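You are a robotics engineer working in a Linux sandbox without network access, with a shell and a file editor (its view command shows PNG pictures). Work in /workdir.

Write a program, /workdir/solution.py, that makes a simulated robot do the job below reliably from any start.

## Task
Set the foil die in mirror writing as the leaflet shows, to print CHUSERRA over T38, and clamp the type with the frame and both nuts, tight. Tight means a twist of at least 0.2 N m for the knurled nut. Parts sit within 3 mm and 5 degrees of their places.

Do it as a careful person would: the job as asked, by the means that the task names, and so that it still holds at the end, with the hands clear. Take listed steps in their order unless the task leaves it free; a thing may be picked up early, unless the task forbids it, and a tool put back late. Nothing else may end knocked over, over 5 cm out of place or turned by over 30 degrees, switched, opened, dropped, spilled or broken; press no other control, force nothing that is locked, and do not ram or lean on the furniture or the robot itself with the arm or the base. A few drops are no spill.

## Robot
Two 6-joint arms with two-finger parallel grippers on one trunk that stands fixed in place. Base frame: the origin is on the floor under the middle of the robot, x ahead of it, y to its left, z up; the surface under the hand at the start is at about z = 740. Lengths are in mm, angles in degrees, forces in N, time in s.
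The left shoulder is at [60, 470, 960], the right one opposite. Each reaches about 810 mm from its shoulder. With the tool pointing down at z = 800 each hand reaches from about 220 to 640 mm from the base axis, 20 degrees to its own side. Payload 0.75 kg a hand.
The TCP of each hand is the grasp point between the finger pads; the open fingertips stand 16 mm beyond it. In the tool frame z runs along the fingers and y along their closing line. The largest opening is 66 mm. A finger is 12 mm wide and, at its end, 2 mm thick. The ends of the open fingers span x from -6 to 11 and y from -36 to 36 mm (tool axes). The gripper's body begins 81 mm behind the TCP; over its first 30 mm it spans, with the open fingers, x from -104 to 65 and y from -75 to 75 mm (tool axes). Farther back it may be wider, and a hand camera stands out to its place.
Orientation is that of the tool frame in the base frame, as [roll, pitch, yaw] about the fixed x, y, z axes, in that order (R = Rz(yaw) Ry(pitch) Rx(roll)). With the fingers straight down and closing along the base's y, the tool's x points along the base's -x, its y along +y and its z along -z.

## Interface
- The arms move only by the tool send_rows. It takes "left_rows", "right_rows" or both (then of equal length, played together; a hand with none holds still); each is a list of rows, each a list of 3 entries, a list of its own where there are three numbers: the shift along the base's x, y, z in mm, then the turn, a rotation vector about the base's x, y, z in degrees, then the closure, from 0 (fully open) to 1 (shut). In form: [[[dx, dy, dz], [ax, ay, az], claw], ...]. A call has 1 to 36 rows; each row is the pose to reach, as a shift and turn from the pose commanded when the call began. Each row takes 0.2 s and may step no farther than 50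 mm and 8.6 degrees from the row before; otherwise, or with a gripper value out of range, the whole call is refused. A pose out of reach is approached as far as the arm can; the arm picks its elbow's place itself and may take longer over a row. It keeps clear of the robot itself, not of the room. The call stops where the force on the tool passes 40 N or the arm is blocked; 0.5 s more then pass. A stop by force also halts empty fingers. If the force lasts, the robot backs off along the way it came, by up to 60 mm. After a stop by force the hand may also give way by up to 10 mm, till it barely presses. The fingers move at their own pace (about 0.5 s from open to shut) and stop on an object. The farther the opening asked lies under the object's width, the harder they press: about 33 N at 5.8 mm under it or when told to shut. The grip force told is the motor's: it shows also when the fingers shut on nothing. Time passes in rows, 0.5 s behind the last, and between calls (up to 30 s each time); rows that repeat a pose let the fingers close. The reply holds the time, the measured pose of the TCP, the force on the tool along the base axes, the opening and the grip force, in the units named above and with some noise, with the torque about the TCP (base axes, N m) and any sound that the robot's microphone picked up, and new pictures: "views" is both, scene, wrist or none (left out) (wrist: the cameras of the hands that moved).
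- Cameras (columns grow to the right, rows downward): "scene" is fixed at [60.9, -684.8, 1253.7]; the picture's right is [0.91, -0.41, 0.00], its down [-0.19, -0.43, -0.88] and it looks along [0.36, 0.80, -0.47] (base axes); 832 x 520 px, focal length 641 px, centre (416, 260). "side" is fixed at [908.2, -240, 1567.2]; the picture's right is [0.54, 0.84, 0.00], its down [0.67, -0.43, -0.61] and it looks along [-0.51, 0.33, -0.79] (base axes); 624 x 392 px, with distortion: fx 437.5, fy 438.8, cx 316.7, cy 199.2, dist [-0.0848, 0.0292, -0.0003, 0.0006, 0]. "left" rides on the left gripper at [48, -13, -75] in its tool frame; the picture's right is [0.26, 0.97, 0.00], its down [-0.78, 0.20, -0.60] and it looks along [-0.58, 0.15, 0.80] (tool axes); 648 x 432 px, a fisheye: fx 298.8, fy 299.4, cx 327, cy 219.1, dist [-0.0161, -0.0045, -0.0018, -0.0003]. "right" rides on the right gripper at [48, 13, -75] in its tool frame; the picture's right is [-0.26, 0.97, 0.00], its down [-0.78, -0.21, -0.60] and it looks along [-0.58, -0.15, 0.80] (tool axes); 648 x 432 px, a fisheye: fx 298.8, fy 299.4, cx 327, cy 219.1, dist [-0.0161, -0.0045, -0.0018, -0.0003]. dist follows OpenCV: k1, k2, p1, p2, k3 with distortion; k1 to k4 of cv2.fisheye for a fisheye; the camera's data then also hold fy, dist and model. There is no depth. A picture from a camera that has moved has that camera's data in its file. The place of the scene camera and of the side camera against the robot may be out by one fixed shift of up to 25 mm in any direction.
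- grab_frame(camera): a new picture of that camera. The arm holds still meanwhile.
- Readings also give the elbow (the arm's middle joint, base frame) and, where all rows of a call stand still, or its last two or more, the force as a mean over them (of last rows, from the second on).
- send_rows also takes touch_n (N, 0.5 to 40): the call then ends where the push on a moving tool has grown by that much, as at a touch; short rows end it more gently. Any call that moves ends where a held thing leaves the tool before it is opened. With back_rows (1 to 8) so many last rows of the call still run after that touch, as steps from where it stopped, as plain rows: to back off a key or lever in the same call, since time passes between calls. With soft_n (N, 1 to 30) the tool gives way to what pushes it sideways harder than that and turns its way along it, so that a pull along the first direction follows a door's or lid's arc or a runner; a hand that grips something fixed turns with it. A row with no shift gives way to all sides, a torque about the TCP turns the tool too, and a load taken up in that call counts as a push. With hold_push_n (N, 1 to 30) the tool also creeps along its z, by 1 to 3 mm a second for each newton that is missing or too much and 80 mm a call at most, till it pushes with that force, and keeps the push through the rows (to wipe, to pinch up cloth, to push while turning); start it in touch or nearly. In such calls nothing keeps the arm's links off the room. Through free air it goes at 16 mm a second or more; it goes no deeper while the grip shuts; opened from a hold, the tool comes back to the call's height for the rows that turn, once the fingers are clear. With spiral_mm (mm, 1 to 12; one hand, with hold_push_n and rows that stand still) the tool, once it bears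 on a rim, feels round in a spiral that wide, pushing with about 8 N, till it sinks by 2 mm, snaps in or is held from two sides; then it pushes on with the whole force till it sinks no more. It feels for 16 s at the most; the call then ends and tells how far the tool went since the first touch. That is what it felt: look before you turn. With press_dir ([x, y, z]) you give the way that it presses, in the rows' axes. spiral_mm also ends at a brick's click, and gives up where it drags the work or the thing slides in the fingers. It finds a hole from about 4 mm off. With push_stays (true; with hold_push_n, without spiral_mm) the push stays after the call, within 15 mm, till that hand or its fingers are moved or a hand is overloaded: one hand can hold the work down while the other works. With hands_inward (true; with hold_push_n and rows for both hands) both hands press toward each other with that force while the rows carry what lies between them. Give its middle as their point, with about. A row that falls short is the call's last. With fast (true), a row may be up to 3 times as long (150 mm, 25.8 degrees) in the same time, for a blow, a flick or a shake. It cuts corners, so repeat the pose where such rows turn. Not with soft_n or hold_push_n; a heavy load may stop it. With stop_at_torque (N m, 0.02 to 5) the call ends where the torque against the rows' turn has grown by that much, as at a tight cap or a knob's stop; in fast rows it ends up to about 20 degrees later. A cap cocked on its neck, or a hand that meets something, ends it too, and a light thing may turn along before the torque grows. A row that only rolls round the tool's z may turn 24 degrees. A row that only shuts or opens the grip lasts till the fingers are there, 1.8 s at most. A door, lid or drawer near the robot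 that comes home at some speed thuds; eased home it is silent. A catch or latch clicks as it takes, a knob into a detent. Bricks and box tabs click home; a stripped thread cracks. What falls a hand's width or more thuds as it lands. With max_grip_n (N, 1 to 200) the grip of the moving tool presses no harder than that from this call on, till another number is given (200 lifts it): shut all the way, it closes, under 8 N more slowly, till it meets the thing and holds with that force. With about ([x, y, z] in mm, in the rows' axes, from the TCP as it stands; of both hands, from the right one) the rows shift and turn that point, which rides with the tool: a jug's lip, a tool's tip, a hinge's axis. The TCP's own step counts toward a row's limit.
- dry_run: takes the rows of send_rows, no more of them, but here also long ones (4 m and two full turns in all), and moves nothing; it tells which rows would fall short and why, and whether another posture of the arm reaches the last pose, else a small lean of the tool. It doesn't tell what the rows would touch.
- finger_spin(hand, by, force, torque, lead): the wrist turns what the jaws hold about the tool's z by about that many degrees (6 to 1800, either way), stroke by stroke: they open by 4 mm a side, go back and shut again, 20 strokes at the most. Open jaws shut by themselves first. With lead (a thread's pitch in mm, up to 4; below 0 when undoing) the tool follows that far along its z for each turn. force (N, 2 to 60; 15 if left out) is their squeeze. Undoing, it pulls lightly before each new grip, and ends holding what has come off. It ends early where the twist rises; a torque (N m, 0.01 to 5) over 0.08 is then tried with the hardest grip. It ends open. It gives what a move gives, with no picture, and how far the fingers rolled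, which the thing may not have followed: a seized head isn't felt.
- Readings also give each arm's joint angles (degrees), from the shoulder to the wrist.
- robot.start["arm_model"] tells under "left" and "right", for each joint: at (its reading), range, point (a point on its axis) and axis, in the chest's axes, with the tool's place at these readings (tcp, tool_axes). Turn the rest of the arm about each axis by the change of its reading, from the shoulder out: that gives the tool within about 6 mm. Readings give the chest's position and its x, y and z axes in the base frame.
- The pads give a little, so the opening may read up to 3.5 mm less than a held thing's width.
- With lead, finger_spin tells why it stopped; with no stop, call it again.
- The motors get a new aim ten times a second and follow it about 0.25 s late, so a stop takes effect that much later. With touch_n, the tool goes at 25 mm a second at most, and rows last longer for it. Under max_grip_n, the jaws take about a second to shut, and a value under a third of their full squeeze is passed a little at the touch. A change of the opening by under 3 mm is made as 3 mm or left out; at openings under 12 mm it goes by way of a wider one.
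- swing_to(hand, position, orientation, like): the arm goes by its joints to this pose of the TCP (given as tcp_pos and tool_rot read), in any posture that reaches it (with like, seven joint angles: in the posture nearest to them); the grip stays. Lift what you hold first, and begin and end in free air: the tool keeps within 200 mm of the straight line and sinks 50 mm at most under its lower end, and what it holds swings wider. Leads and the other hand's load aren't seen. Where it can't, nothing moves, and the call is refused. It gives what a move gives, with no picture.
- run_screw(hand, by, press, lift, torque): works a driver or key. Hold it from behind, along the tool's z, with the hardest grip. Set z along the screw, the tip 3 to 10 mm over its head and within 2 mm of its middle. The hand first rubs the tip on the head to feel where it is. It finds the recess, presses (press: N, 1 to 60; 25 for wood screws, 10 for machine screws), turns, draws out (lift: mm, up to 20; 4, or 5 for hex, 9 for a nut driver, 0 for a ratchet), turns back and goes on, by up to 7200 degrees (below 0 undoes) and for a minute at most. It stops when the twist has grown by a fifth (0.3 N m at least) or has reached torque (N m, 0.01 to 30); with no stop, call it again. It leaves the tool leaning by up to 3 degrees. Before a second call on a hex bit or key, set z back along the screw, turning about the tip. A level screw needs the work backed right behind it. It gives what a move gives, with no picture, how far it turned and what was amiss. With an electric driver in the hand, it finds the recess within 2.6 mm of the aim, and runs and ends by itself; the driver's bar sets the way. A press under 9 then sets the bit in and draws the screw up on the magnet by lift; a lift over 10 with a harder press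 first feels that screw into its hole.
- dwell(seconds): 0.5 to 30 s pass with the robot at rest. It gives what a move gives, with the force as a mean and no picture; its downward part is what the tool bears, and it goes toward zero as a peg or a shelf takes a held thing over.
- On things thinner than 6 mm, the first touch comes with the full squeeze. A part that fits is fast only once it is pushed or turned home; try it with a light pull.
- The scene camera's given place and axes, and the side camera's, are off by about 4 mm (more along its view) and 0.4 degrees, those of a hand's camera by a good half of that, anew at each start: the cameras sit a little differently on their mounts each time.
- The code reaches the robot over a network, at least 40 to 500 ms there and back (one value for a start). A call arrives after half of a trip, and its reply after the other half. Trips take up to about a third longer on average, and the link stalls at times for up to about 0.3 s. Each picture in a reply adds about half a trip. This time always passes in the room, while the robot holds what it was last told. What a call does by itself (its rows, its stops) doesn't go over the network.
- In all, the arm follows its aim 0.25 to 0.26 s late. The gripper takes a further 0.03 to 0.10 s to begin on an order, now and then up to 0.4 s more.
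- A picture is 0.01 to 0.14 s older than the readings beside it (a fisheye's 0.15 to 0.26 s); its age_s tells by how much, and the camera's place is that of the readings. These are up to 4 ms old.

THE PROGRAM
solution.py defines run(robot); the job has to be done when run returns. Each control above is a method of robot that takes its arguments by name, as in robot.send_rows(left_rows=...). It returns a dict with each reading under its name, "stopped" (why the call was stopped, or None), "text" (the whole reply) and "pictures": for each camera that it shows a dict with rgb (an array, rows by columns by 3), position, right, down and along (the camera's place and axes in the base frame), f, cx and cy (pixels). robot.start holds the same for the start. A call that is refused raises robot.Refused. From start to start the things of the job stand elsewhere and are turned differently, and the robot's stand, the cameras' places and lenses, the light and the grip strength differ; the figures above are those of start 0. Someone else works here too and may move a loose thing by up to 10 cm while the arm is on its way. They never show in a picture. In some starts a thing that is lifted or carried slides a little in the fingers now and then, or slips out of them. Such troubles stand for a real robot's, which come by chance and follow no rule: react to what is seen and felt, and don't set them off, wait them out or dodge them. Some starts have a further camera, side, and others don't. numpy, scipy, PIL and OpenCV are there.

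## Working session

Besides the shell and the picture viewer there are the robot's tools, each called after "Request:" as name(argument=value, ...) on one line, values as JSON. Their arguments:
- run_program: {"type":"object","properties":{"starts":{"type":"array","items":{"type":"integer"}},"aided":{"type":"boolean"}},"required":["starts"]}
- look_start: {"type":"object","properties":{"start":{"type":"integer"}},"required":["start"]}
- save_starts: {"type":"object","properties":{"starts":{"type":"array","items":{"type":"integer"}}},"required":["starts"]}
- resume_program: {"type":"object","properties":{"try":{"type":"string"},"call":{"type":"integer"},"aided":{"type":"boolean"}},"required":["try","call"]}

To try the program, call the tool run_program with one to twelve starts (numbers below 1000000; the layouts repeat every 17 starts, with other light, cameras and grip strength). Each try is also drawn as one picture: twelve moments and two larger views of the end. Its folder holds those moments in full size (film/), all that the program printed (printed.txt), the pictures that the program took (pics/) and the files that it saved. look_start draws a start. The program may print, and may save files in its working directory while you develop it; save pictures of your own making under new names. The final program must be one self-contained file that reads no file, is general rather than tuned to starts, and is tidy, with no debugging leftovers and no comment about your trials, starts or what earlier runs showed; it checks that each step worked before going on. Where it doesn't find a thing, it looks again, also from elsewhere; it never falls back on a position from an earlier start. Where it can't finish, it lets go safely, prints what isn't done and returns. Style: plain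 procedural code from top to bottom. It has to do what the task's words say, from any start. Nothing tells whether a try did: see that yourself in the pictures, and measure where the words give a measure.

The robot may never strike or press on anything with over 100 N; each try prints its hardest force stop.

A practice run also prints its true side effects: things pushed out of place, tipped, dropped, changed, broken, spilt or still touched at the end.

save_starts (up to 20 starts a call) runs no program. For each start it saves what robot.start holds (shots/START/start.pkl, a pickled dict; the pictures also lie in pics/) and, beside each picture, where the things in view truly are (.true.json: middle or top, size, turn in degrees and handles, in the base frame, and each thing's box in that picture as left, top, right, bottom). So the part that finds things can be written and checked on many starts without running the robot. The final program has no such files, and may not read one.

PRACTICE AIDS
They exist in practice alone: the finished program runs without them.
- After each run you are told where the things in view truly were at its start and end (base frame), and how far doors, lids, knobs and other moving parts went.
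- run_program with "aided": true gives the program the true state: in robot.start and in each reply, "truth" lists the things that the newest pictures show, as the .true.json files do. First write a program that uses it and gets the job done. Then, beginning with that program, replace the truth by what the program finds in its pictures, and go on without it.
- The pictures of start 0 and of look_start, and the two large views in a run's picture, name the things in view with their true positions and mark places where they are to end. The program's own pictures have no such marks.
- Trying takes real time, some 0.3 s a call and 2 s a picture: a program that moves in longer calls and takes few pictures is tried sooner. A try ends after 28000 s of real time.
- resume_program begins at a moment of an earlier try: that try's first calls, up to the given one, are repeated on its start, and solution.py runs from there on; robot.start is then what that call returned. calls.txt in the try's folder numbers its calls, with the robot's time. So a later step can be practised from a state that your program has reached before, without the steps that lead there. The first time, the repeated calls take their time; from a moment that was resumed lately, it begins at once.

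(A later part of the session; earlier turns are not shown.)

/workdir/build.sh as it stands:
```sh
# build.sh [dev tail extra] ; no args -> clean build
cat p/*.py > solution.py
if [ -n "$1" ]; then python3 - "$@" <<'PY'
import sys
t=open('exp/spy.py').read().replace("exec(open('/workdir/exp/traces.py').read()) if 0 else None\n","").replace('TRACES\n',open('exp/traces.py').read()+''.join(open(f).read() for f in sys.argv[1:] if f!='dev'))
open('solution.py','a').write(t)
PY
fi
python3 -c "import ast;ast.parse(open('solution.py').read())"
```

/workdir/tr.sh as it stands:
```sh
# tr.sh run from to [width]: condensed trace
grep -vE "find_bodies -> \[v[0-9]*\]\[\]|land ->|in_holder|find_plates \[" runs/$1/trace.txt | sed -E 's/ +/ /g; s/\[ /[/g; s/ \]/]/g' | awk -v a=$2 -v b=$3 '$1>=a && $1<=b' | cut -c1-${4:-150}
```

```bash
cd /workdir; bash tr.sh 028_start21 0 2000 190 | grep -v "stroke ->" | cut -c1-190 | head -70
```

```text
 1 2020 see_holder v0 <holder [397.4 47.7 768.1] yaw 89.8 lean 0 |holder d[0.4 -0.3 0.1] yaw 90 tilt 0> s0.93
 1 2020 height_on_studs -> nut 27.4 likely 36.0 s0.70 v0 <nut [397. -27.4 780.5] yaw 89.8 lean 0 |nut d[0. -0.4 -1.5] yaw -14 tilt 180> 
 2 2021 see_holder v1 <holder [397.8 47.7 767.8] yaw 89.6 lean 0 |holder d[0.8 -0.3 -0.2] yaw 90 tilt 0> s0.94
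 2 2021 height_on_studs -> nut 28.6 likely 36.0 s0.79 v1 <nut [397. -27.6 781.4] yaw 89.6 lean 0 |nut d[0. -0.6 -0.6] yaw -14 tilt 180> 
 3 2024 see_holder v2 <holder [397.9 48. 767.] yaw 89.4 lean 0 |holder d[0.9 -0. -1.] yaw 90 tilt 0> s0.57
 3 2024 height_on_studs -> nut 28.7 likely 36.0 s0.88 v2 <nut [396.9 -27.3 780.8] yaw 89.4 lean 0 |nut d[-0.1 -0.3 -1.2] yaw -14 tilt 180> 
 4 2032 see_holder v3 <holder [397.7 47.4 767.1] yaw 89.1 lean 0 |holder d[0.7 -0.6 -0.9] yaw 90 tilt 0> s0.81
 4 2032 height_on_studs -> nut 29.4 likely 36.0 s0.57 v3 <nut [396.3 -27.9 781.5] yaw 89.1 lean 0 |nut d[-0.7 -0.9 -0.5] yaw -14 tilt 180> 
 4 2032 heights [np.float64(27.4), np.float64(28.6), np.float64(28.7), np.float64(29.4)]
 4 2032 ===== setting type C
 4 2032 advance <nut [396.6 -27.6 781.1] yaw 89.1 lean 180 |nut d[-0.4 -0.6 -0.9] yaw -14 tilt 180> None
 4 2032 plan_move -> plan(right w24.6 j34.6 th130 tw0 put) (14s)
 7 2056 still_there -> True v4 <nut [397. -27.8 781.2] yaw 89.1 lean 180 |nut d[0. -0.8 -0.8] yaw -14 tilt 180> 
 14 2078 pick -> True width 23.7 (31s)
 14 2078 put_down right plan(right w24.6 j34.6 th130 tw0 put)
 15 2085 see_load -> v5 <nut [374.9 -136.2 793.1] yaw 127.4 lean 91 |nut d[-1.1 -1.2 0.1] yaw 30 tilt 91> hold [0.8 -0.1 11.2] 
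 20 2096 still_there -> True v6 <nut [393.9 -166.5 760.9] yaw 119.4 lean 90 |nut d[-1.1 -0.5 0.9] yaw 30 tilt 90> 
 20 2096 ===== setting type H
 20 2096 ===== setting type U
 20 2096 ===== setting type S
 20 2096 ===== setting type E
 20 2096 ===== setting type R
 20 2096 ===== setting type R
 20 2096 ===== setting type A
 20 2096 ===== setting type T
 20 2096 ===== setting type 3
 20 2096 ===== setting type 8
 20 2096 ===== lining up the type and putting on the frame
 20 2096 ===== putting on the first nut
 20 2096 ===== putting on the second nut
 20 2096 advance <nut [393.9 -166.5 760.9] yaw 119.4 lean 90 |nut d[-1.1 -0.5 0.9] yaw 30 tilt 90> seat the second nut
 20 2096 plan_move -> plan(right w24.6 j34.6 th50 tw0 put) (14s)
 22 2117 still_there -> True v7 <nut [395.2 -168.7 760.8] yaw 119.7 lean 90 |nut d[0.2 -2.7 0.8] yaw 30 tilt 90> 
 27 2132 pick -> True width 23.7 (20s)
 27 2132 put_down right plan(right w24.6 j34.6 th50 tw0 put)
 29 2143 see_load -> v8 <nut [389.4 -198.9 780.6] yaw 90.0 lean 8 |nut d[-1.6 -1.9 1.6] yaw -157 tilt 7> hold [-1.3 -0.1 17.4] 
 34 2156 still_there -> True v9 <nut [389.3 -161.1 753.1] yaw 89.8 lean 0 |nut d[-1.7 -2.1 0.1] yaw -157 tilt 0> 
 34 2156 advance <nut [389.3 -161.1 753.1] yaw 89.8 lean 0 |nut d[-1.7 -2.1 0.1] yaw -157 tilt 0> seat the second nut
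 34 2156 plan_move -> plan(right w24.6 j34.6 th0 tw0 SEAT) 
 36 2164 still_there -> True v10 <nut [389.8 -160.8 753.1] yaw 89.8 lean 0 |nut d[-1.2 -1.8 0.1] yaw -157 tilt 0> 
 42 2183 pick -> True width 25.2 (17s)
 42 2183 seat_nut right seat the second nut 0
 43 2186 see_load -> v11 <nut [398.1 -20.6 833.3] yaw 148.9 lean 0 |nut d[0.1 -1.6 0.3] yaw -98 tilt 0> hold [2.2 -0.2 17.9] 
 43 2186 see_holder v11 <holder [398.1 46.9 767.9] yaw 89.5 lean 0 |holder d[1.1 -1.1 -0.1] yaw 90 tilt 0> s0.82
 53 2215 see_holder v12 <holder [397.8 46.8 767.9] yaw 89.5 lean 0 |holder d[0.8 -1.2 -0.1] yaw 90 tilt 0> s0.84
 53 2215 height_on_studs -> nut 36.9 likely 36.0 s0.85 v12 <nut [397. -28.4 789.9] yaw 89.5 lean 0 |nut d[0. -1.4 0.9] yaw -112 tilt 0> 
 53 2215 height_on_studs -> nut 36.9 likely 36.0 s0.85 v12 <nut [397. -28.4 789.9] yaw 89.5 lean 0 |nut d[0. -1.4 0.9] yaw -112 tilt 0> 
 53 2215 ===== tightening the first nut
 56 2225 see_holder v13 <holder [396.2 46.1 767.] yaw 89.4 lean 0 |holder d[-0.8 -1.9 -1.] yaw 90 tilt 0> s0.84
 158 2337 turn_nut -> the first nut 0.19 False (174s)
 159 2341 see_holder v15 <holder [397. 46.4 767.4] yaw 89.5 lean 0 |holder d[-1. -1.6 -0.6] yaw 90 tilt 0> s0.83
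 246 2438 see_holder v16 <holder [396.7 46.6 767.9] yaw 89.5 lean 0 |holder d[-1.3 -1.4 -0.1] yaw 90 tilt 0> s0.84
 246 2438 height_on_studs -> nut 29.4 likely 29.0 s0.97 v16 <nut [397.5 121.9 782.3] yaw 89.5 lean 0 |nut d[-0.5 -1.1 1.3] yaw 172 tilt 0> 
 246 2438 turn_nut -> the first nut 0.19 True (150s)
 246 2438 ===== tightening the second nut
 248 2452 see_holder v17 <holder [398. 49.2 767.4] yaw 89.6 lean 0 |holder d[-0. 1.2 -0.6] yaw 90 tilt 0> s0.87
 349 2562 turn_nut -> the second nut 0.19 False (196s)
 350 2567 see_holder v19 <holder [396.7 48.3 767.3] yaw 89.2 lean 0 |holder d[-0.3 -0.7 -0.7] yaw 89 tilt 0> s0.84
 419 2644 see_holder v20 <holder [396.7 47.6 767.7] yaw 88.5 lean 0 |holder d[-0.3 -0.4 -0.3] yaw 89 tilt 0> s0.66
 419 2644 height_on_studs -> nut 29.3 likely 29.0 s0.81 v20 <nut [395.1 -27.8 782.] yaw 88.5 lean 0 |nut d[0.1 -0.8 0.] yaw 58 tilt 0> 
 419 2644 turn_nut -> the second nut 0.19 True (123s)
 419 2644 ===== tightening the first nut
 421 2652 see_holder v21 <holder [395.6 46.5 767.2] yaw 88.5 lean 0 |holder d[-1.4 -1.5 -0.8] yaw 89 tilt 0> s0.87
 430 2668 see_holder v22 <holder [395.3 46.9 767.8] yaw 88.6 lean 0 |holder d[-1.7 -1.1 -0.2] yaw 89 tilt 0> s0.83
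 430 2668 height_on_studs -> nut 29.5 likely 29.0 s0.91 v22 <nut [397.2 122.2 782.2] yaw 88.6 lean 0 |nut d[-0.8 -0.8 1.2] yaw 169 tilt 0> 
 430 2668 turn_nut -> the first nut 0.3 True (20s)
 430 2668 ===== tightening the second nut
 432 2679 see_holder v23 <holder [396.4 49. 767.3] yaw 88.7 lean 0 |holder d[-0.6 1. -0.7] yaw 89 tilt 0> s0.79
 462 2712 see_holder v24 <holder [396.5 48.4 767.5] yaw 88.4 lean 0 |holder d[0.5 0.4 -0.5] yaw 89 tilt 0> s0.68
 462 2712 height_on_studs -> nut inf likely 29.0 s0.36 v24 <nut [394.4 -26.9 784.] yaw 88.4 lean 0 |nut d[-0.6 0.1 2.] yaw -31 tilt 0> 
```

```bash
cd /workdir; bash build.sh dev
```

```text
(no output)
```

Request:
run_program(starts=[17,21,28,24,27,29,30,31,35,36,37,39], aided=true)

```text
start 17: the program ran to its end; ended at 2132 s after 865 calls; force stops 0; side effects: none; picture: runs/029_start17/film.png
truly, at the start (base frame, mm): type holder middle [499.0, 26.0, 768.0], turned 73.0 degrees; letter c type middle [402.0, -249.0, 762.0], turned 116.0 degrees; letter h type middle [331.0, 78.0, 762.0], turned -13.0 degrees; letter u type middle [441.0, 178.0, 762.0], turned -141.0 degrees; letter s type middle [329.0, 163.0, 762.0], turned -17.0 degrees; letter e type middle [367.0, 143.0, 762.0], turned 6.0 degrees; letter r type middle [334.0, 36.0, 762.0], turned 66.0 degrees; letter r type middle [360.0, 322.0, 762.0], turned 28.0 degrees; letter a type middle [495.0, -284.0, 762.0], turned 114.0 degrees; letter t type middle [359.0, -199.0, 762.0], turned 12.0 degrees; figure three type middle [364.0, 95.0, 762.0], turned -19.0 degrees; figure eight type middle [375.0, -118.0, 762.0], turned 135.0 degrees; clamp frame middle [555.0, 270.0, 752.0], turned -177.0 degrees; knurled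 nut middle [356.0, -53.0, 753.0], turned 12.0 degrees; knurled nut middle [332.0, -286.0, 753.0], turned 110.0 degrees; letter b type middle [357.0, 222.0, 762.0], turned -90.0 degrees
truly, at the end (base frame, mm): type holder middle [453.0, 17.0, 768.0], turned 73.0 degrees; letter c type middle [451.0, 71.0, 775.0], turned 72.0 degrees; letter h type middle [446.0, 57.0, 775.0], turned 72.0 degrees; letter u type middle [442.0, 42.0, 775.0], turned 72.0 degrees; letter s type middle [438.0, 29.0, 775.0], turned 73.0 degrees; letter e type middle [434.0, 17.0, 775.0], turned 73.0 degrees; letter r type middle [429.0, 1.0, 775.0], turned 73.0 degrees; letter r type middle [425.0, -12.0, 775.0], turned 73.0 degrees; letter a type middle [421.0, -26.0, 775.0], turned 73.0 degrees; letter t type middle [474.0, 24.0, 775.0], turned 73.0 degrees; figure three type middle [470.0, 11.0, 775.0], turned 73.0 degrees; figure eight type middle [466.0, 0.0, 775.0], turned 73.0 degrees; clamp frame middle [453.0, 18.0, 773.0], turned 72.0 degrees; knurled nut middle [475.0, 88.0, 782.0], turned -56.0 degrees; knurled nut middle [430.0, -55.0, 782.0], turned -157.0 degrees; letter o type middle [422.0, 269.0, 762.0], turned -90.0 degrees

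start 21: the program ran to its end; ended at 2056 s after 879 calls; force stops 0; side effects: none; picture: runs/029_start21/film.png
truly, at the start (base frame, mm): type holder middle [397.0, 48.0, 768.0], turned 90.0 degrees; letter c type middle [302.0, -18.0, 762.0], turned 49.0 degrees; letter h type middle [301.0, 345.0, 762.0], turned -118.0 degrees; letter u type middle [371.0, -268.0, 762.0], turned -81.0 degrees; letter s type middle [401.0, 234.0, 762.0], turned 3.0 degrees; letter e type middle [501.0, -106.0, 762.0], turned -161.0 degrees; letter r type middle [392.0, 173.0, 762.0], turned 28.0 degrees; letter r type middle [280.0, 35.0, 762.0], turned -166.0 degrees; letter a type middle [323.0, -340.0, 754.0], turned 113.0 degrees; letter t type middle [429.0, -325.0, 750.0], turned -157.0 degrees; figure three type middle [282.0, 86.0, 762.0], turned 12.0 degrees; figure eight type middle [488.0, -43.0, 762.0], turned -90.0 degrees; clamp frame middle [494.0, 267.0, 752.0], turned -64.0 degrees; knurled nut middle [497.0, 35.0, 753.0], turned 158.0 degrees; knurled nut middle [467.0, -276.0, 753.0], turned 163.0 degrees; letter b type middle [307.0, 222.0, 762.0], turned -90.0 degrees
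truly, at the end (base frame, mm): type holder middle [396.0, 49.0, 768.0], turned 90.0 degrees; letter c type middle [378.0, 100.0, 775.0], turned 90.0 degrees; letter h type middle [378.0, 85.0, 775.0], turned 90.0 degrees; letter u type middle [378.0, 70.0, 775.0], turned 90.0 degrees; letter s type middle [378.0, 56.0, 775.0], turned 90.0 degrees; letter e type middle [378.0, 44.0, 775.0], turned 90.0 degrees; letter r type middle [378.0, 13.0, 775.0], turned 90.0 degrees; letter r type middle [378.0, 30.0, 775.0], turned 90.0 degrees; letter a type middle [378.0, -2.0, 775.0], turned 90.0 degrees; letter t type middle [414.0, 62.0, 775.0], turned 90.0 degrees; figure three type middle [414.0, 49.0, 775.0], turned 90.0 degrees; figure eight type middle [414.0, 36.0, 775.0], turned 90.0 degrees; clamp frame middle [395.0, 49.0, 773.0], turned 90.0 degrees; knurled nut middle [396.0, 124.0, 782.0], turned -161.0 degrees; knurled nut middle [396.0, -26.0, 782.0], turned -94.0 degrees; letter o type middle [372.0, 269.0, 762.0], turned -90.0 degrees

start 28: the program ran to its end; ended at 2564 s after 1022 calls; force stops 0; side effects: none; picture: runs/029_start28/film.png
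truly, at the start (base frame, mm): type holder middle [509.0, -27.0, 768.0], turned 149.0 degrees; letter c type middle [505.0, -191.0, 762.0], turned -149.0 degrees; letter h type middle [586.0, 130.0, 762.0], turned -120.0 degrees; letter u type middle [465.0, 134.0, 762.0], turned 31.0 degrees; letter s type middle [401.0, 292.0, 762.0], turned 36.0 degrees; letter e type middle [368.0, -20.0, 762.0], turned -32.0 degrees; letter r type middle [400.0, 160.0, 762.0], turned -88.0 degrees; letter r type middle [637.0, 85.0, 750.0], turned 82.0 degrees; letter a type middle [502.0, -303.0, 762.0], turned 21.0 degrees; letter t type middle [480.0, -271.0, 762.0], turned 59.0 degrees; figure three type middle [405.0, 101.0, 762.0], turned -84.0 degrees; figure eight type middle [371.0, -263.0, 762.0], turned -30.0 degrees; clamp frame middle [535.0, 296.0, 752.0], turned -91.0 degrees; knurled nut middle [408.0, -161.0, 753.0], turned 128.0 degrees; knurled nut middle [550.0, -275.0, 753.0], turned 129.0 degrees; letter b type middle [401.0, 204.0, 762.0], turned -90.0 degrees
truly, at the end (base frame, mm): type holder middle [425.0, -8.0, 768.0], turned 115.0 degrees; letter c type middle [388.0, 30.0, 775.0], turned 115.0 degrees; letter h type middle [394.0, 16.0, 775.0], turned 115.0 degrees; letter u type middle [401.0, 2.0, 775.0], turned 115.0 degrees; letter s type middle [406.0, -10.0, 775.0], turned 115.0 degrees; letter e type middle [412.0, -22.0, 775.0], turned 115.0 degrees; letter r type middle [418.0, -34.0, 775.0], turned 115.0 degrees; letter r type middle [424.0, -47.0, 775.0], turned 115.0 degrees; letter a type middle [430.0, -62.0, 775.0], turned 115.0 degrees; letter t type middle [437.0, 10.0, 775.0], turned 115.0 degrees; figure three type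 middle [442.0, -2.0, 775.0], turned 115.0 degrees; figure eight type middle [447.0, -13.0, 775.0], turned 115.0 degrees; clamp frame middle [425.0, -8.0, 773.0], turned 115.0 degrees; knurled nut middle [394.0, 60.0, 782.0], turned -117.0 degrees; knurled nut middle [457.0, -76.0, 782.0], turned 116.0 degrees; letter o type middle [466.0, 251.0, 762.0], turned -90.0 degrees

start 24: the program ran to its end; ended at 2206 s after 880 calls; force stops 0; side effects: none; picture: runs/029_start24/film.png
truly, at the start (base frame, mm): type holder middle [380.0, 68.0, 768.0], turned -90.0 degrees; letter c type middle [276.0, -97.0, 762.0], turned -80.0 degrees; letter h type middle [466.0, 57.0, 762.0], turned -69.0 degrees; letter u type middle [419.0, -139.0, 762.0], turned -10.0 degrees; letter s type middle [457.0, -15.0, 762.0], turned 82.0 degrees; letter e type middle [304.0, 96.0, 762.0], turned -173.0 degrees; letter r type middle [312.0, 15.0, 762.0], turned 58.0 degrees; letter r type middle [517.0, 253.0, 758.0], turned -77.0 degrees; letter a type middle [270.0, -152.0, 762.0], turned 66.0 degrees; letter t type middle [480.0, -240.0, 762.0], turned -71.0 degrees; figure three type middle [278.0, 171.0, 762.0], turned 139.0 degrees; figure eight type middle [420.0, -227.0, 762.0], turned 4.0 degrees; clamp frame middle [436.0, 378.0, 752.0], turned -4.0 degrees; knurled nut middle [486.0, -70.0, 753.0], turned -15.0 degrees; knurled nut middle [370.0, -197.0, 753.0], turned -57.0 degrees; type board middle [385.0, 68.0, 744.0], turned -90.0 degrees
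truly, at the end (base frame, mm): type holder middle [379.0, 68.0, 768.0], turned -91.0 degrees; letter c type middle [397.0, 17.0, 775.0], turned -91.0 degrees; letter h type middle [397.0, 31.0, 775.0], turned -91.0 degrees; letter u type middle [397.0, 47.0, 775.0], turned -91.0 degrees; letter s type middle [397.0, 60.0, 775.0], turned -91.0 degrees; letter e type middle [397.0, 73.0, 775.0], turned -91.0 degrees; letter r type middle [397.0, 87.0, 775.0], turned -91.0 degrees; letter r type middle [398.0, 102.0, 775.0], turned -91.0 degrees; letter a type middle [398.0, 117.0, 775.0], turned -91.0 degrees; letter t type middle [361.0, 55.0, 775.0], turned -91.0 degrees; figure three type middle [361.0, 68.0, 775.0], turned -91.0 degrees; figure eight type middle [362.0, 80.0, 775.0], turned -91.0 degrees; clamp frame middle [380.0, 67.0, 773.0], turned -91.0 degrees; knurled nut middle [378.0, -7.0, 782.0], turned -168.0 degrees; knurled nut middle [380.0, 143.0, 782.0], turned -32.0 degrees; letter o type middle [366.0, 307.0, 762.0], turned -90.0 degrees

start 27: the program ran to its end; ended at 2417 s after 893 calls; force stops 0; side effects: none; picture: runs/029_start27/film.png
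truly, at the start (base frame, mm): type holder middle [387.0, -70.0, 768.0], turned -90.0 degrees; letter c type middle [461.0, -339.0, 762.0], turned 26.0 degrees; letter h type middle [328.0, 94.0, 762.0], turned -90.0 degrees; letter u type middle [460.0, -96.0, 762.0], turned 135.0 degrees; letter s type middle [462.0, -164.0, 762.0], turned 40.0 degrees; letter e type middle [350.0, 224.0, 762.0], turned -50.0 degrees; letter r type middle [374.0, -260.0, 762.0], turned 120.0 degrees; letter r type middle [510.0, -12.0, 762.0], turned 51.0 degrees; letter a type middle [294.0, -206.0, 762.0], turned -2.0 degrees; letter t type middle [312.0, -270.0, 762.0], turned -172.0 degrees; figure three type middle [405.0, 178.0, 762.0], turned -171.0 degrees; figure eight type middle [454.0, 23.0, 762.0], turned -119.0 degrees; clamp frame middle [507.0, 209.0, 752.0], turned -122.0 degrees; knurled nut middle [284.0, -39.0, 753.0], turned 128.0 degrees; knurled nut middle [442.0, -279.0, 753.0], turned 115.0 degrees; figure six type middle [372.0, -215.0, 762.0], turned -90.0 degrees
truly, at the end (base frame, mm): type holder middle [386.0, -70.0, 768.0], turned -91.0 degrees; letter c type middle [404.0, -120.0, 775.0], turned -91.0 degrees; letter h type middle [404.0, -105.0, 775.0], turned -91.0 degrees; letter u type middle [404.0, -90.0, 775.0], turned -91.0 degrees; letter s type middle [404.0, -77.0, 775.0], turned -91.0 degrees; letter e type middle [404.0, -64.0, 775.0], turned -91.0 degrees; letter r type middle [405.0, -34.0, 775.0], turned -90.0 degrees; letter r type middle [404.0, -49.0, 775.0], turned -91.0 degrees; letter a type middle [405.0, -19.0, 775.0], turned -91.0 degrees; letter t type middle [368.0, -82.0, 775.0], turned -91.0 degrees; figure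 three type middle [368.0, -69.0, 775.0], turned -91.0 degrees; figure eight type middle [368.0, -57.0, 775.0], turned -91.0 degrees; clamp frame middle [387.0, -70.0, 773.0], turned -91.0 degrees; knurled nut middle [387.0, 5.0, 782.0], turned 175.0 degrees; knurled nut middle [385.0, -145.0, 782.0], turned -52.0 degrees; figure six type middle [372.0, -215.0, 762.0], turned -90.0 degrees

start 29: the program ran to its end; ended at 2878 s after 1112 calls; force stops 0; side effects: none; picture: runs/029_start29/film.png
truly, at the start (base frame, mm): type holder middle [505.0, 40.0, 768.0], turned 112.0 degrees; letter c type middle [502.0, -252.0, 762.0], turned 133.0 degrees; letter h type middle [361.0, 254.0, 758.0], turned -71.0 degrees; letter u type middle [395.0, 30.0, 762.0], turned 153.0 degrees; letter s type middle [624.0, 205.0, 754.0], turned -3.0 degrees; letter e type middle [387.0, -70.0, 762.0], turned 57.0 degrees; letter r type middle [410.0, -217.0, 762.0], turned -33.0 degrees; letter r type middle [394.0, 116.0, 762.0], turned -51.0 degrees; letter a type middle [375.0, -258.0, 762.0], turned -118.0 degrees; letter t type middle [556.0, -202.0, 762.0], turned 22.0 degrees; figure three type middle [488.0, 185.0, 762.0], turned 13.0 degrees; figure eight type middle [540.0, -288.0, 762.0], turned 5.0 degrees; clamp frame middle [534.0, 305.0, 752.0], turned -91.0 degrees; knurled nut middle [455.0, -152.0, 753.0], turned -153.0 degrees; knurled nut middle [580.0, -90.0, 753.0], turned 170.0 degrees; letter b type middle [407.0, 222.0, 762.0], turned -90.0 degrees
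truly, at the end (base frame, mm): type holder middle [446.0, 20.0, 768.0], turned 81.0 degrees; letter c type middle [436.0, 74.0, 775.0], turned 81.0 degrees; letter h type middle [434.0, 59.0, 775.0], turned 81.0 degrees; letter u type middle [431.0, 44.0, 775.0], turned 81.0 degrees; letter s type middle [429.0, 31.0, 775.0], turned 81.0 degrees; letter e type middle [427.0, 18.0, 775.0], turned 81.0 degrees; letter r type middle [425.0, 4.0, 775.0], turned 81.0 degrees; letter r type middle [423.0, -11.0, 775.0], turned 81.0 degrees; letter a type middle [420.0, -27.0, 775.0], turned 81.0 degrees; letter t type middle [465.0, 30.0, 775.0], turned 81.0 degrees; figure three type middle [463.0, 17.0, 775.0], turned 81.0 degrees; figure eight type middle [462.0, 5.0, 775.0], turned 81.0 degrees; clamp frame middle [445.0, 21.0, 773.0], turned 81.0 degrees; knurled nut middle [434.0, -54.0, 782.0], turned -94.0 degrees; knurled nut middle [458.0, 94.0, 782.0], turned -52.0 degrees; letter o type middle [472.0, 269.0, 762.0], turned -90.0 degrees

start 30: the program ran to its end; ended at 2110 s after 877 calls; force stops 0; side effects: none; picture: runs/029_start30/film.png
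truly, at the start (base frame, mm): type holder middle [388.0, 21.0, 768.0], turned -90.0 degrees; letter c type middle [318.0, -50.0, 762.0], turned -73.0 degrees; letter h type middle [505.0, 35.0, 762.0], turned 100.0 degrees; letter u type middle [259.0, 29.0, 747.0], turned -178.0 degrees; letter s type middle [269.0, 195.0, 754.0], turned 4.0 degrees; letter e type middle [444.0, 214.0, 762.0], turned 135.0 degrees; letter r type middle [496.0, 115.0, 762.0], turned 91.0 degrees; letter r type middle [312.0, -98.0, 762.0], turned 97.0 degrees; letter a type middle [455.0, -224.0, 762.0], turned 35.0 degrees; letter t type middle [333.0, -151.0, 762.0], turned -146.0 degrees; figure three type middle [496.0, 78.0, 762.0], turned -9.0 degrees; figure eight type middle [468.0, -298.0, 762.0], turned -70.0 degrees; clamp frame middle [452.0, 337.0, 752.0], turned 93.0 degrees; knurled nut middle [491.0, -40.0, 753.0], turned -136.0 degrees; knurled nut middle [315.0, -196.0, 753.0], turned -35.0 degrees; figure six type middle [372.0, -124.0, 762.0], turned -90.0 degrees
truly, at the end (base frame, mm): type holder middle [387.0, 20.0, 768.0], turned -91.0 degrees; letter c type middle [405.0, -32.0, 775.0], turned -91.0 degrees; letter h type middle [405.0, -17.0, 775.0], turned -91.0 degrees; letter u type middle [405.0, -2.0, 775.0], turned -91.0 degrees; letter s type middle [406.0, 12.0, 775.0], turned -91.0 degrees; letter e type middle [406.0, 25.0, 775.0], turned -91.0 degrees; letter r type middle [406.0, 38.0, 775.0], turned -91.0 degrees; letter r type middle [406.0, 55.0, 775.0], turned -91.0 degrees; letter a type middle [406.0, 70.0, 775.0], turned -91.0 degrees; letter t type middle [370.0, 7.0, 775.0], turned -91.0 degrees; figure three type middle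 [370.0, 20.0, 775.0], turned -91.0 degrees; figure eight type middle [370.0, 34.0, 775.0], turned -92.0 degrees; clamp frame middle [388.0, 19.0, 773.0], turned -91.0 degrees; knurled nut middle [386.0, -55.0, 782.0], turned 139.0 degrees; knurled nut middle [389.0, 95.0, 782.0], turned -104.0 degrees; letter o type middle [374.0, 260.0, 762.0], turned -90.0 degrees

start 31: the program ran to its end; ended at 2528 s after 930 calls; force stops 0; side effects: none; picture: runs/029_start31/film.png
truly, at the start (base frame, mm): type holder middle [387.0, 30.0, 768.0], turned -90.0 degrees; letter c type middle [330.0, -186.0, 762.0], turned 76.0 degrees; letter h type middle [491.0, 60.0, 762.0], turned 13.0 degrees; letter u type middle [476.0, 23.0, 762.0], turned 90.0 degrees; letter s type middle [433.0, 330.0, 762.0], turned -4.0 degrees; letter e type middle [392.0, 327.0, 762.0], turned 136.0 degrees; letter r type middle [340.0, 166.0, 762.0], turned 37.0 degrees; letter r type middle [481.0, 349.0, 762.0], turned 39.0 degrees; letter a type middle [533.0, -63.0, 747.0], turned -32.0 degrees; letter t type middle [441.0, -324.0, 750.0], turned -166.0 degrees; figure three type middle [305.0, 345.0, 762.0], turned 92.0 degrees; figure eight type middle [462.0, -101.0, 762.0], turned 93.0 degrees; clamp frame middle [518.0, 241.0, 751.0], turned -17.0 degrees; knurled nut middle [309.0, 76.0, 753.0], turned -60.0 degrees; knurled nut middle [336.0, -258.0, 753.0], turned -2.0 degrees; letter b type middle [307.0, 222.0, 762.0], turned -90.0 degrees
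truly, at the end (base frame, mm): type holder middle [387.0, 29.0, 768.0], turned -91.0 degrees; letter c type middle [404.0, -21.0, 775.0], turned -91.0 degrees; letter h type middle [405.0, -7.0, 775.0], turned -91.0 degrees; letter u type middle [405.0, 9.0, 775.0], turned -91.0 degrees; letter s type middle [405.0, 22.0, 775.0], turned -91.0 degrees; letter e type middle [405.0, 35.0, 775.0], turned -91.0 degrees; letter r type middle [405.0, 49.0, 775.0], turned -91.0 degrees; letter r type middle [405.0, 63.0, 775.0], turned -91.0 degrees; letter a type middle [405.0, 79.0, 775.0], turned -91.0 degrees; letter t type middle [369.0, 17.0, 775.0], turned -91.0 degrees; figure three type middle [369.0, 30.0, 775.0], turned -91.0 degrees; figure eight type middle [369.0, 42.0, 775.0], turned -91.0 degrees; clamp frame middle [387.0, 29.0, 773.0], turned -91.0 degrees; knurled nut middle [386.0, -46.0, 782.0], turned 167.0 degrees; knurled nut middle [388.0, 104.0, 782.0], turned -36.0 degrees; letter o type middle [372.0, 269.0, 762.0], turned -90.0 degrees

start 35: the program ran to its end; ended at 2955 s after 1039 calls; force stops 0; side effects: none; picture: runs/029_start35/film.png
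truly, at the start (base frame, mm): type holder middle [486.0, -22.0, 768.0], turned -90.0 degrees; letter c type middle [364.0, 13.0, 754.0], turned 10.0 degrees; letter h type middle [434.0, 218.0, 762.0], turned -180.0 degrees; letter u type middle [414.0, -20.0, 762.0], turned 66.0 degrees; letter s type middle [555.0, 16.0, 762.0], turned -56.0 degrees; letter e type middle [377.0, 131.0, 762.0], turned -110.0 degrees; letter r type middle [377.0, -317.0, 762.0], turned -21.0 degrees; letter r type middle [446.0, 298.0, 762.0], turned 109.0 degrees; letter a type middle [498.0, -354.0, 758.0], turned 153.0 degrees; letter t type middle [446.0, -325.0, 762.0], turned -160.0 degrees; figure three type middle [477.0, 108.0, 762.0], turned -154.0 degrees; figure eight type middle [537.0, -202.0, 762.0], turned -137.0 degrees; clamp frame middle [617.0, 202.0, 751.0], turned 10.0 degrees; knurled nut middle [446.0, -202.0, 753.0], turned -1.0 degrees; knurled nut middle [466.0, -263.0, 753.0], turned -81.0 degrees; letter b type middle [407.0, 170.0, 762.0], turned -90.0 degrees
truly, at the end (base frame, mm): type holder middle [447.0, -19.0, 768.0], turned -72.0 degrees; letter c type middle [480.0, -61.0, 775.0], turned -72.0 degrees; letter h type middle [476.0, -47.0, 775.0], turned -72.0 degrees; letter u type middle [471.0, -33.0, 775.0], turned -72.0 degrees; letter s type middle [467.0, -20.0, 775.0], turned -72.0 degrees; letter e type middle [463.0, -8.0, 775.0], turned -72.0 degrees; letter r type middle [453.0, 21.0, 775.0], turned -72.0 degrees; letter r type middle [458.0, 5.0, 775.0], turned -72.0 degrees; letter a type middle [449.0, 35.0, 775.0], turned -72.0 degrees; letter t type middle [434.0, -36.0, 775.0], turned -72.0 degrees; figure three type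 middle [430.0, -24.0, 775.0], turned -72.0 degrees; figure eight type middle [426.0, -12.0, 775.0], turned -72.0 degrees; clamp frame middle [448.0, -19.0, 773.0], turned -72.0 degrees; knurled nut middle [470.0, -90.0, 782.0], turned -120.0 degrees; knurled nut middle [424.0, 53.0, 782.0], turned -31.0 degrees; letter o type middle [472.0, 217.0, 762.0], turned -90.0 degrees

start 36: the program ran to its end; ended at 3032 s after 1157 calls; force stops 0; side effects: none; picture: runs/029_start36/film.png
truly, at the start (base frame, mm): type holder middle [580.0, 21.0, 768.0], turned 70.0 degrees; letter c type middle [452.0, -159.0, 762.0], turned -16.0 degrees; letter h type middle [436.0, 2.0, 762.0], turned -17.0 degrees; letter u type middle [528.0, -226.0, 762.0], turned 7.0 degrees; letter s type middle [555.0, 366.0, 757.0], turned 15.0 degrees; letter e type middle [482.0, -1.0, 762.0], turned -17.0 degrees; letter r type middle [485.0, 151.0, 762.0], turned 169.0 degrees; letter r type middle [404.0, 159.0, 747.0], turned -169.0 degrees; letter a type middle [617.0, -250.0, 762.0], turned 43.0 degrees; letter t type middle [494.0, -234.0, 762.0], turned 103.0 degrees; figure three type middle [446.0, 290.0, 762.0], turned 46.0 degrees; figure eight type middle [493.0, -315.0, 746.0], turned -13.0 degrees; clamp frame middle [676.0, 306.0, 749.0], turned -89.0 degrees; knurled nut middle [563.0, -119.0, 753.0], turned -25.0 degrees; knurled nut middle [498.0, -185.0, 753.0], turned -89.0 degrees; letter b type middle [457.0, 222.0, 762.0], turned -90.0 degrees
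truly, at the end (base frame, mm): type holder middle [448.0, 18.0, 768.0], turned 81.0 degrees; letter c type middle [438.0, 72.0, 775.0], turned 81.0 degrees; letter h type middle [436.0, 57.0, 775.0], turned 81.0 degrees; letter u type middle [434.0, 42.0, 775.0], turned 81.0 degrees; letter s type middle [432.0, 29.0, 775.0], turned 81.0 degrees; letter e type middle [430.0, 16.0, 775.0], turned 81.0 degrees; letter r type middle [427.0, 1.0, 775.0], turned 81.0 degrees; letter r type middle [425.0, -14.0, 775.0], turned 81.0 degrees; letter a type middle [423.0, -29.0, 775.0], turned 81.0 degrees; letter t type middle [468.0, 28.0, 775.0], turned 81.0 degrees; figure three type middle [466.0, 16.0, 775.0], turned 81.0 degrees; figure eight type middle [464.0, 3.0, 775.0], turned 81.0 degrees; clamp frame middle [448.0, 19.0, 773.0], turned 81.0 degrees; knurled nut middle [460.0, 92.0, 782.0], turned 121.0 degrees; knurled nut middle [437.0, -56.0, 782.0], turned -17.0 degrees; letter b type middle [457.0, 222.0, 762.0], turned -90.0 degrees

start 37: the program ran to its end; ended at 2425 s after 1026 calls; force stops 0; side effects: none; picture: runs/029_start37/film.png
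truly, at the start (base frame, mm): type holder middle [396.0, 66.0, 768.0], turned -4.0 degrees; letter c type middle [440.0, -243.0, 762.0], turned 179.0 degrees; letter h type middle [528.0, 79.0, 762.0], turned -93.0 degrees; letter u type middle [344.0, -35.0, 762.0], turned -124.0 degrees; letter s type middle [584.0, -19.0, 746.0], turned 3.0 degrees; letter e type middle [483.0, -102.0, 762.0], turned -123.0 degrees; letter r type middle [426.0, -289.0, 762.0], turned -60.0 degrees; letter r type middle [400.0, -17.0, 762.0], turned 67.0 degrees; letter a type middle [498.0, -175.0, 762.0], turned -119.0 degrees; letter t type middle [532.0, -68.0, 762.0], turned -85.0 degrees; figure three type middle [434.0, 311.0, 762.0], turned 128.0 degrees; figure eight type middle [527.0, -14.0, 762.0], turned 59.0 degrees; clamp frame middle [529.0, 303.0, 752.0], turned -87.0 degrees; knurled nut middle [366.0, 141.0, 753.0], turned 175.0 degrees; knurled nut middle [445.0, -17.0, 753.0], turned -41.0 degrees; letter b type middle [357.0, 222.0, 762.0], turned -90.0 degrees
truly, at the end (base frame, mm): type holder middle [398.0, 83.0, 768.0], turned 7.0 degrees; letter c type middle [447.0, 108.0, 775.0], turned 7.0 degrees; letter h type middle [432.0, 106.0, 775.0], turned 7.0 degrees; letter u type middle [417.0, 104.0, 775.0], turned 8.0 degrees; letter s type middle [403.0, 102.0, 775.0], turned 8.0 degrees; letter e type middle [390.0, 100.0, 775.0], turned 7.0 degrees; letter r type middle [361.0, 96.0, 775.0], turned 7.0 degrees; letter r type middle [377.0, 98.0, 775.0], turned 7.0 degrees; letter a type middle [345.0, 94.0, 775.0], turned 7.0 degrees; letter t type middle [413.0, 67.0, 775.0], turned 7.0 degrees; figure three type middle [400.0, 65.0,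 775.0], turned 7.0 degrees; figure eight type middle [387.0, 63.0, 775.0], turned 7.0 degrees; clamp frame middle [399.0, 84.0, 773.0], turned 7.0 degrees; knurled nut middle [472.0, 93.0, 782.0], turned 148.0 degrees; knurled nut middle [324.0, 73.0, 782.0], turned -25.0 degrees; letter o type middle [422.0, 269.0, 762.0], turned -90.0 degrees

start 39: the program ran to its end; ended at 2113 s after 904 calls; force stops 1, the hardest at 40 N; side effects: none; picture: runs/029_start39/film.png
truly, at the start (base frame, mm): type holder middle [437.0, 80.0, 768.0], turned -90.0 degrees; letter c type middle [511.0, 99.0, 762.0], turned 134.0 degrees; letter h type middle [379.0, 235.0, 762.0], turned -136.0 degrees; letter u type middle [351.0, 17.0, 762.0], turned -154.0 degrees; letter s type middle [338.0, 354.0, 762.0], turned 120.0 degrees; letter e type middle [527.0, 168.0, 762.0], turned 100.0 degrees; letter r type middle [301.0, 61.0, 747.0], turned -180.0 degrees; letter r type middle [332.0, -59.0, 762.0], turned 166.0 degrees; letter a type middle [313.0, -207.0, 754.0], turned -166.0 degrees; letter t type middle [470.0, -42.0, 762.0], turned 9.0 degrees; figure three type middle [382.0, 316.0, 762.0], turned -157.0 degrees; figure eight type middle [547.0, 39.0, 762.0], turned 9.0 degrees; clamp frame middle [546.0, 269.0, 752.0], turned -147.0 degrees; knurled nut middle [357.0, 148.0, 753.0], turned -38.0 degrees; knurled nut middle [359.0, -198.0, 753.0], turned -165.0 degrees; letter o type middle [422.0, 319.0, 762.0], turned -90.0 degrees
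truly, at the end (base frame, mm): type holder middle [419.0, 84.0, 768.0], turned -104.0 degrees; letter c type middle [424.0, 30.0, 775.0], turned -104.0 degrees; letter h type middle [428.0, 44.0, 775.0], turned -104.0 degrees; letter u type middle [431.0, 59.0, 775.0], turned -104.0 degrees; letter s type middle [435.0, 72.0, 775.0], turned -104.0 degrees; letter e type middle [438.0, 85.0, 775.0], turned -104.0 degrees; letter r type middle [445.0, 112.0, 775.0], turned -104.0 degrees; letter r type middle [441.0, 98.0, 775.0], turned -104.0 degrees; letter a type middle [449.0, 126.0, 775.0], turned -104.0 degrees; letter t type middle [399.0, 75.0, 775.0], turned -104.0 degrees; figure three type middle [402.0, 88.0, 775.0], turned -104.0 degrees; figure eight type middle [405.0, 101.0, 775.0], turned -104.0 degrees; clamp frame middle [420.0, 83.0, 773.0], turned -104.0 degrees; knurled nut middle [401.0, 11.0, 782.0], turned -180.0 degrees; knurled nut middle [437.0, 156.0, 782.0], turned -63.0 degrees; letter o type middle [422.0, 319.0, 762.0], turned -90.0 degrees
```

```bash
cd /workdir; R=$(ls runs | grep ^029); python3 tend.py $R | grep -v before; for r in $R; do echo "== $r $(cat runs/$r/printed.txt | head -3) $(grep -c DONE runs/$r/trace.txt)"; grep -E "STOPPED|SHORT|raises" runs/$r/trace.txt | sed -E 's/ +/ /g' | cut -c1-130 | grep -v "advance raises"; done
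```

```text
029_start17 slides 2 calls 865 t 2132.1
   end    C-0.4 H+0.1 U+0.2 S+0.4 E+0.8 R-1.6 R-0.3 A+0.5 T-0.1 3-0.3 8+0.9 framez25 nutz34 nutz34
029_start21 slides 2 calls 879 t 2056.0
   end    C-0.5 H-0.1 U+0.5 S+0.3 E+1.4 R+1.7 R-0.4 A-0.1 T+0.1 3+0.5 8+0.4 framez25 nutz34 nutz34
029_start24 slides 1 calls 880 t 2206.0
   end    C-0.8 H+0.6 U+0.2 S+1.0 E+1.1 R+1.4 R+1.3 A+1.6 T+0.4 3+0.8 8+1.7 framez25 nutz34 nutz34
029_start27 slides 2 calls 893 t 2416.8
   end    C-1.8 H-1.4 U-0.8 S-0.0 E+0.1 R-0.6 R-0.7 A-0.4 T-0.6 3-0.2 8+0.7 framez25 nutz34 nutz34
029_start28 slides 1 calls 1022 t 2564.2
   end    C-1.4 H-1.2 U-1.3 S-0.5 E-0.8 R+0.1 R+0.7 A-0.1 T-1.7 3-1.2 8-0.4 framez25 nutz34 nutz34
029_start29 slides 2 calls 1112 t 2877.8
   end    C+0.3 H+0.5 U+0.9 S+1.5 E+1.5 R+1.6 R+1.4 A+0.5 T-0.1 3+0.2 8+1.1 framez25 nutz34 nutz34
029_start30 slides 2 calls 877 t 2109.7
   end    C+0.2 H+0.6 U+1.2 S+1.0 E+1.1 R+2.4 R+0.3 A+0.6 T+0.4 3+0.8 8-0.3 framez25 nutz34 nutz34
029_start31 slides 0 calls 930 t 2527.7
   end    C-1.8 H-0.4 U-0.8 S-0.0 E+0.1 R+0.4 R+1.3 A+0.6 T-0.6 3-0.2 8+0.7 framez25 nutz34 nutz34
029_start35 slides 2 calls 1039 t 2954.3
   end    C-1.4 H-0.5 U+0.2 S+0.4 E+0.9 R+1.3 R-0.6 A+0.2 T-0.7 3+0.0 8+0.3 framez25 nutz34 nutz34
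029_start36 slides 3 calls 1157 t 3031.5
   end    C+0.3 H+0.5 U+1.0 S+1.7 E+1.6 R+0.6 R+0.4 A+0.6 T+0.1 3+1.3 8+1.1 framez25 nutz34 nutz34
029_start37 slides 2 calls 1026 t 2424.7
   end    C+0.2 H+0.4 U+0.9 S+0.6 E+0.5 R+1.7 R+0.5 A-0.3 T+0.0 3+0.3 8+0.0 framez25 nutz34 nutz34
029_start39 slides 0 calls 904 t 2112.5
   end    C-0.3 H+0.5 U+0.9 S+1.1 E+0.8 R+1.8 R+2.1 A+2.9 T+0.7 3+0.7 8+0.3 framez25 nutz34 nutz34
== 029_start17  1
 405 1455 STOPPED stopped in row 2 (right hand): it sank and bears again, or is held from two sides; the commanded pose is now the
== 029_start21  1
== 029_start24  1
 357 1286 STOPPED stopped in row 2 (left hand): it sank and bears again, or is held from two sides; the commanded pose is now the 
== 029_start27  1
 186 705 STOPPED stopped in row 11 (right hand): the held thing left the tool; the commanded pose is now the measured one
 186 708 pick raises Mishap('stopped in row 11 (right hand): the held thing left the tool; the commanded pose is now the measured 
 403 1534 STOPPED stopped in row 2 (right hand): it sank and bears again, or is held from two sides; the commanded pose is now the
== 029_start28  1
 487 1706 STOPPED stopped in row 2 (left hand): it sank and bears again, or is held from two sides; the commanded pose is now the 
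 529 1860 STOPPED stopped in row 2 (left hand): it sank and bears again, or is held from two sides; the commanded pose is now the 
== 029_start29  1
 306 989 STOPPED stopped in row 10 (left hand): the held thing left the tool; the commanded pose is now the measured one
 306 992 seat_type raises Mishap('stopped in row 10 (left hand): the held thing left the tool; the commanded pose is now the measu
 394 1299 STOPPED stopped in row 11 (right hand): the held thing left the tool; the commanded pose is now the measured one
 394 1302 seat_type raises Mishap('stopped in row 11 (right hand): the held thing left the tool; the commanded pose is now the mea
== 029_start30  1
== 029_start31  1
 476 1817 STOPPED stopped in row 2 (left hand): it sank and bears again, or is held from two sides; the commanded pose is now the 
== 029_start35  1
 328 1230 STOPPED stopped in row 8 (right hand): the held thing left the tool; the commanded pose is now the measured one
 328 1232 pick raises Mishap('stopped in row 8 (right hand): the held thing left the tool; the commanded pose is now the measured 
 445 1684 STOPPED stopped in row 32 (left hand): the held thing left the tool; the commanded pose is now the measured one
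 445 1692 seat_frame raises Mishap('stopped in row 32 (left hand): the held thing left the tool; the commanded pose is now the mea
== 029_start36  1
 688 2354 STOPPED stopped in row 2 (left hand): it sank and bears again, or is held from two sides; the commanded pose is now the 
== 029_start37  1
 151 511 STOPPED stopped in row 23 (right hand): the held thing left the tool; the commanded pose is now the measured one
 151 516 put_down raises Mishap('stopped in row 23 (right hand): the held thing left the tool; the commanded pose is now the measu
== 029_start39  1
 48 179 STOPPED stopped in row 17 (right hand): the held thing left the tool; the commanded pose is now the measured one
 48 183 pick raises Mishap('stopped in row 17 (right hand): the held thing left the tool; the commanded pose is now the measured o
 178 621 STOPPED stopped in row 21 (left hand): the held thing left the tool; the commanded pose is now the measured one
 178 626 pick raises Mishap('stopped in row 21 (left hand): the held thing left the tool; the commanded pose is now the measured o
 432 1471 STOPPED stopped in row 2 (left hand): the force on the tool passed its limit at 40 N (the readings are from after the st
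```

```bash
cd /workdir; for r in $(ls runs | grep ^029); do echo "== $r"; grep -E "stroke ->|turn_nut" runs/$r/trace.txt | awk '/stroke/{s=s" "$5; n++} /turn_nut/{ k=split(s,a," "); printf "[%s %s %s n%d last %s %s] ", $6,$8,$9,n,(k>1?a[k-1]:""),a[k]; s=""; n=0} END{print ""}'; done
```

```text
== 029_start17
[first 0.19 False n14 last 0.04 0.07] [first 0.19 True n12 last 0.13 0.28] [second 0.19 False n14 last 0.04 0.05] [second 0.19 False n1 last  0.14] [second 0.19 True n8 last 0.13 0.21] [first 0.3 True n1 last  0.33] [second 0.3 True n1 last  0.31] [first 0.3 True n1 last  0.52] [second 0.3 True n1 last  0.42] 
== 029_start21
[first 0.19 False n14 last 0.11 0.09] [first 0.19 True n12 last 0.10 0.21] [second 0.19 False n14 last 0.05 0.07] [second 0.19 True n11 last 0.16 0.20] [first 0.3 True n1 last  0.47] [second 0.3 True n1 last  0.33] [first 0.3 True n1 last  0.41] [second 0.3 True n1 last  0.41] 
== 029_start24
[first 0.19 False n13 last 0.08 0.03] [first 0.19 False n2 last 0.05 0.07] [first 0.19 True n12 last 0.09 0.25] [second 0.19 False n14 last 0.06 0.08] [second 0.19 True n10 last 0.17 0.26] [first 0.3 True n1 last  0.57] [second 0.3 True n1 last  0.43] [first 0.3 True n1 last  0.57] [second 0.3 True n1 last  0.45] 
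== 029_start27
[first 0.19 False n14 last 0.06 0.05] [first 0.19 True n14 last 0.08 0.23] [second 0.19 False n14 last 0.08 0.07] [second 0.19 True n11 last 0.09 0.20] [first 0.3 True n1 last  0.46] [second 0.3 True n1 last  0.31] [first 0.3 True n1 last  0.42] [second 0.3 True n1 last  0.41] 
== 029_start28
[first 0.19 False n14 last 0.11 0.08] [first 0.19 False n14 last 0.10 0.10] [first 0.19 True n1 last  0.22] [second 0.19 False n3 last 0.06 0.04] [second 0.19 False n14 last 0.07 0.04] [second 0.19 True n8 last 0.07 0.23] [first 0.3 True n1 last  0.44] [second 0.3 True n1 last  0.33] [first 0.3 True n1 last  0.40] [second 0.3 True n1 last  0.41] 
== 029_start29
[first 0.19 False n14 last 0.08 0.07] [first 0.19 True n13 last 0.11 0.25] [second 0.19 False n14 last 0.12 0.11] [second 0.19 True n10 last 0.12 0.20] [first 0.3 True n1 last  0.40] [second 0.3 True n1 last  0.40] [first 0.3 True n1 last  0.39] [second 0.3 True n1 last  0.40] 
== 029_start30
[first 0.19 False n14 last 0.06 0.02] [first 0.19 True n13 last 0.15 0.34] [second 0.19 False n14 last 0.06 0.01] [second 0.19 True n9 last 0.18 0.24] [first 0.3 True n1 last  0.43] [second 0.3 True n1 last  0.43] [first 0.3 True n1 last  0.44] [second 0.3 True n1 last  0.44] 
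== 029_start31
[first 0.19 False n14 last 0.06 0.08] [first 0.19 True n12 last 0.07 0.21] [second 0.19 False n14 last 0.06 0.06] [second 0.19 True n9 last 0.14 0.20] [first 0.3 True n1 last  0.40] [second 0.3 True n1 last  0.33] [first 0.3 True n1 last  0.44] [second 0.3 True n1 last  0.44] 
== 029_start35
[first 0.19 False n14 last 0.05 0.01] [first 0.19 True n12 last 0.06 0.20] [second 0.19 False n2 last 0.05 0.06] [second 0.19 False n14 last 0.02 0.05] [second 0.19 True n11 last 0.16 0.19] [first 0.3 True n1 last  0.52] [second 0.3 True n1 last  0.35] [first 0.3 True n1 last  0.47] [second 0.3 True n1 last  0.40] 
== 029_start36
[first 0.19 False n14 last 0.10 0.07] [first 0.19 True n13 last 0.10 0.23] [second 0.19 False n14 last 0.10 0.07] [second 0.19 True n10 last 0.13 0.22] [first 0.3 True n1 last  0.48] [second 0.3 True n1 last  0.44] [first 0.3 True n1 last  0.43] [second 0.3 True n1 last  0.40] 
== 029_start37
[first 0.19 False n1 last  0.05] [first 0.19 False n14 last 0.08 0.08] [first 0.19 True n11 last 0.16 0.35] [second 0.19 False n14 last 0.14 0.09] [second 0.19 True n9 last 0.18 0.21] [first 0.3 True n1 last  0.45] [second 0.3 True n1 last  0.48] [first 0.3 True n1 last  0.47] [second 0.3 True n1 last  0.40] 
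== 029_start39
[first 0.19 False n14 last 0.06 0.05] [first 0.19 True n13 last 0.15 0.33] [second 0.19 False n14 last 0.07 0.05] [second 0.19 True n9 last 0.17 0.22] [first 0.3 True n1 last  0.37] [second 0.3 True n1 last  0.41] [first 0.3 True n1 last  0.31] [second 0.3 True n1 last  0.47] 
```

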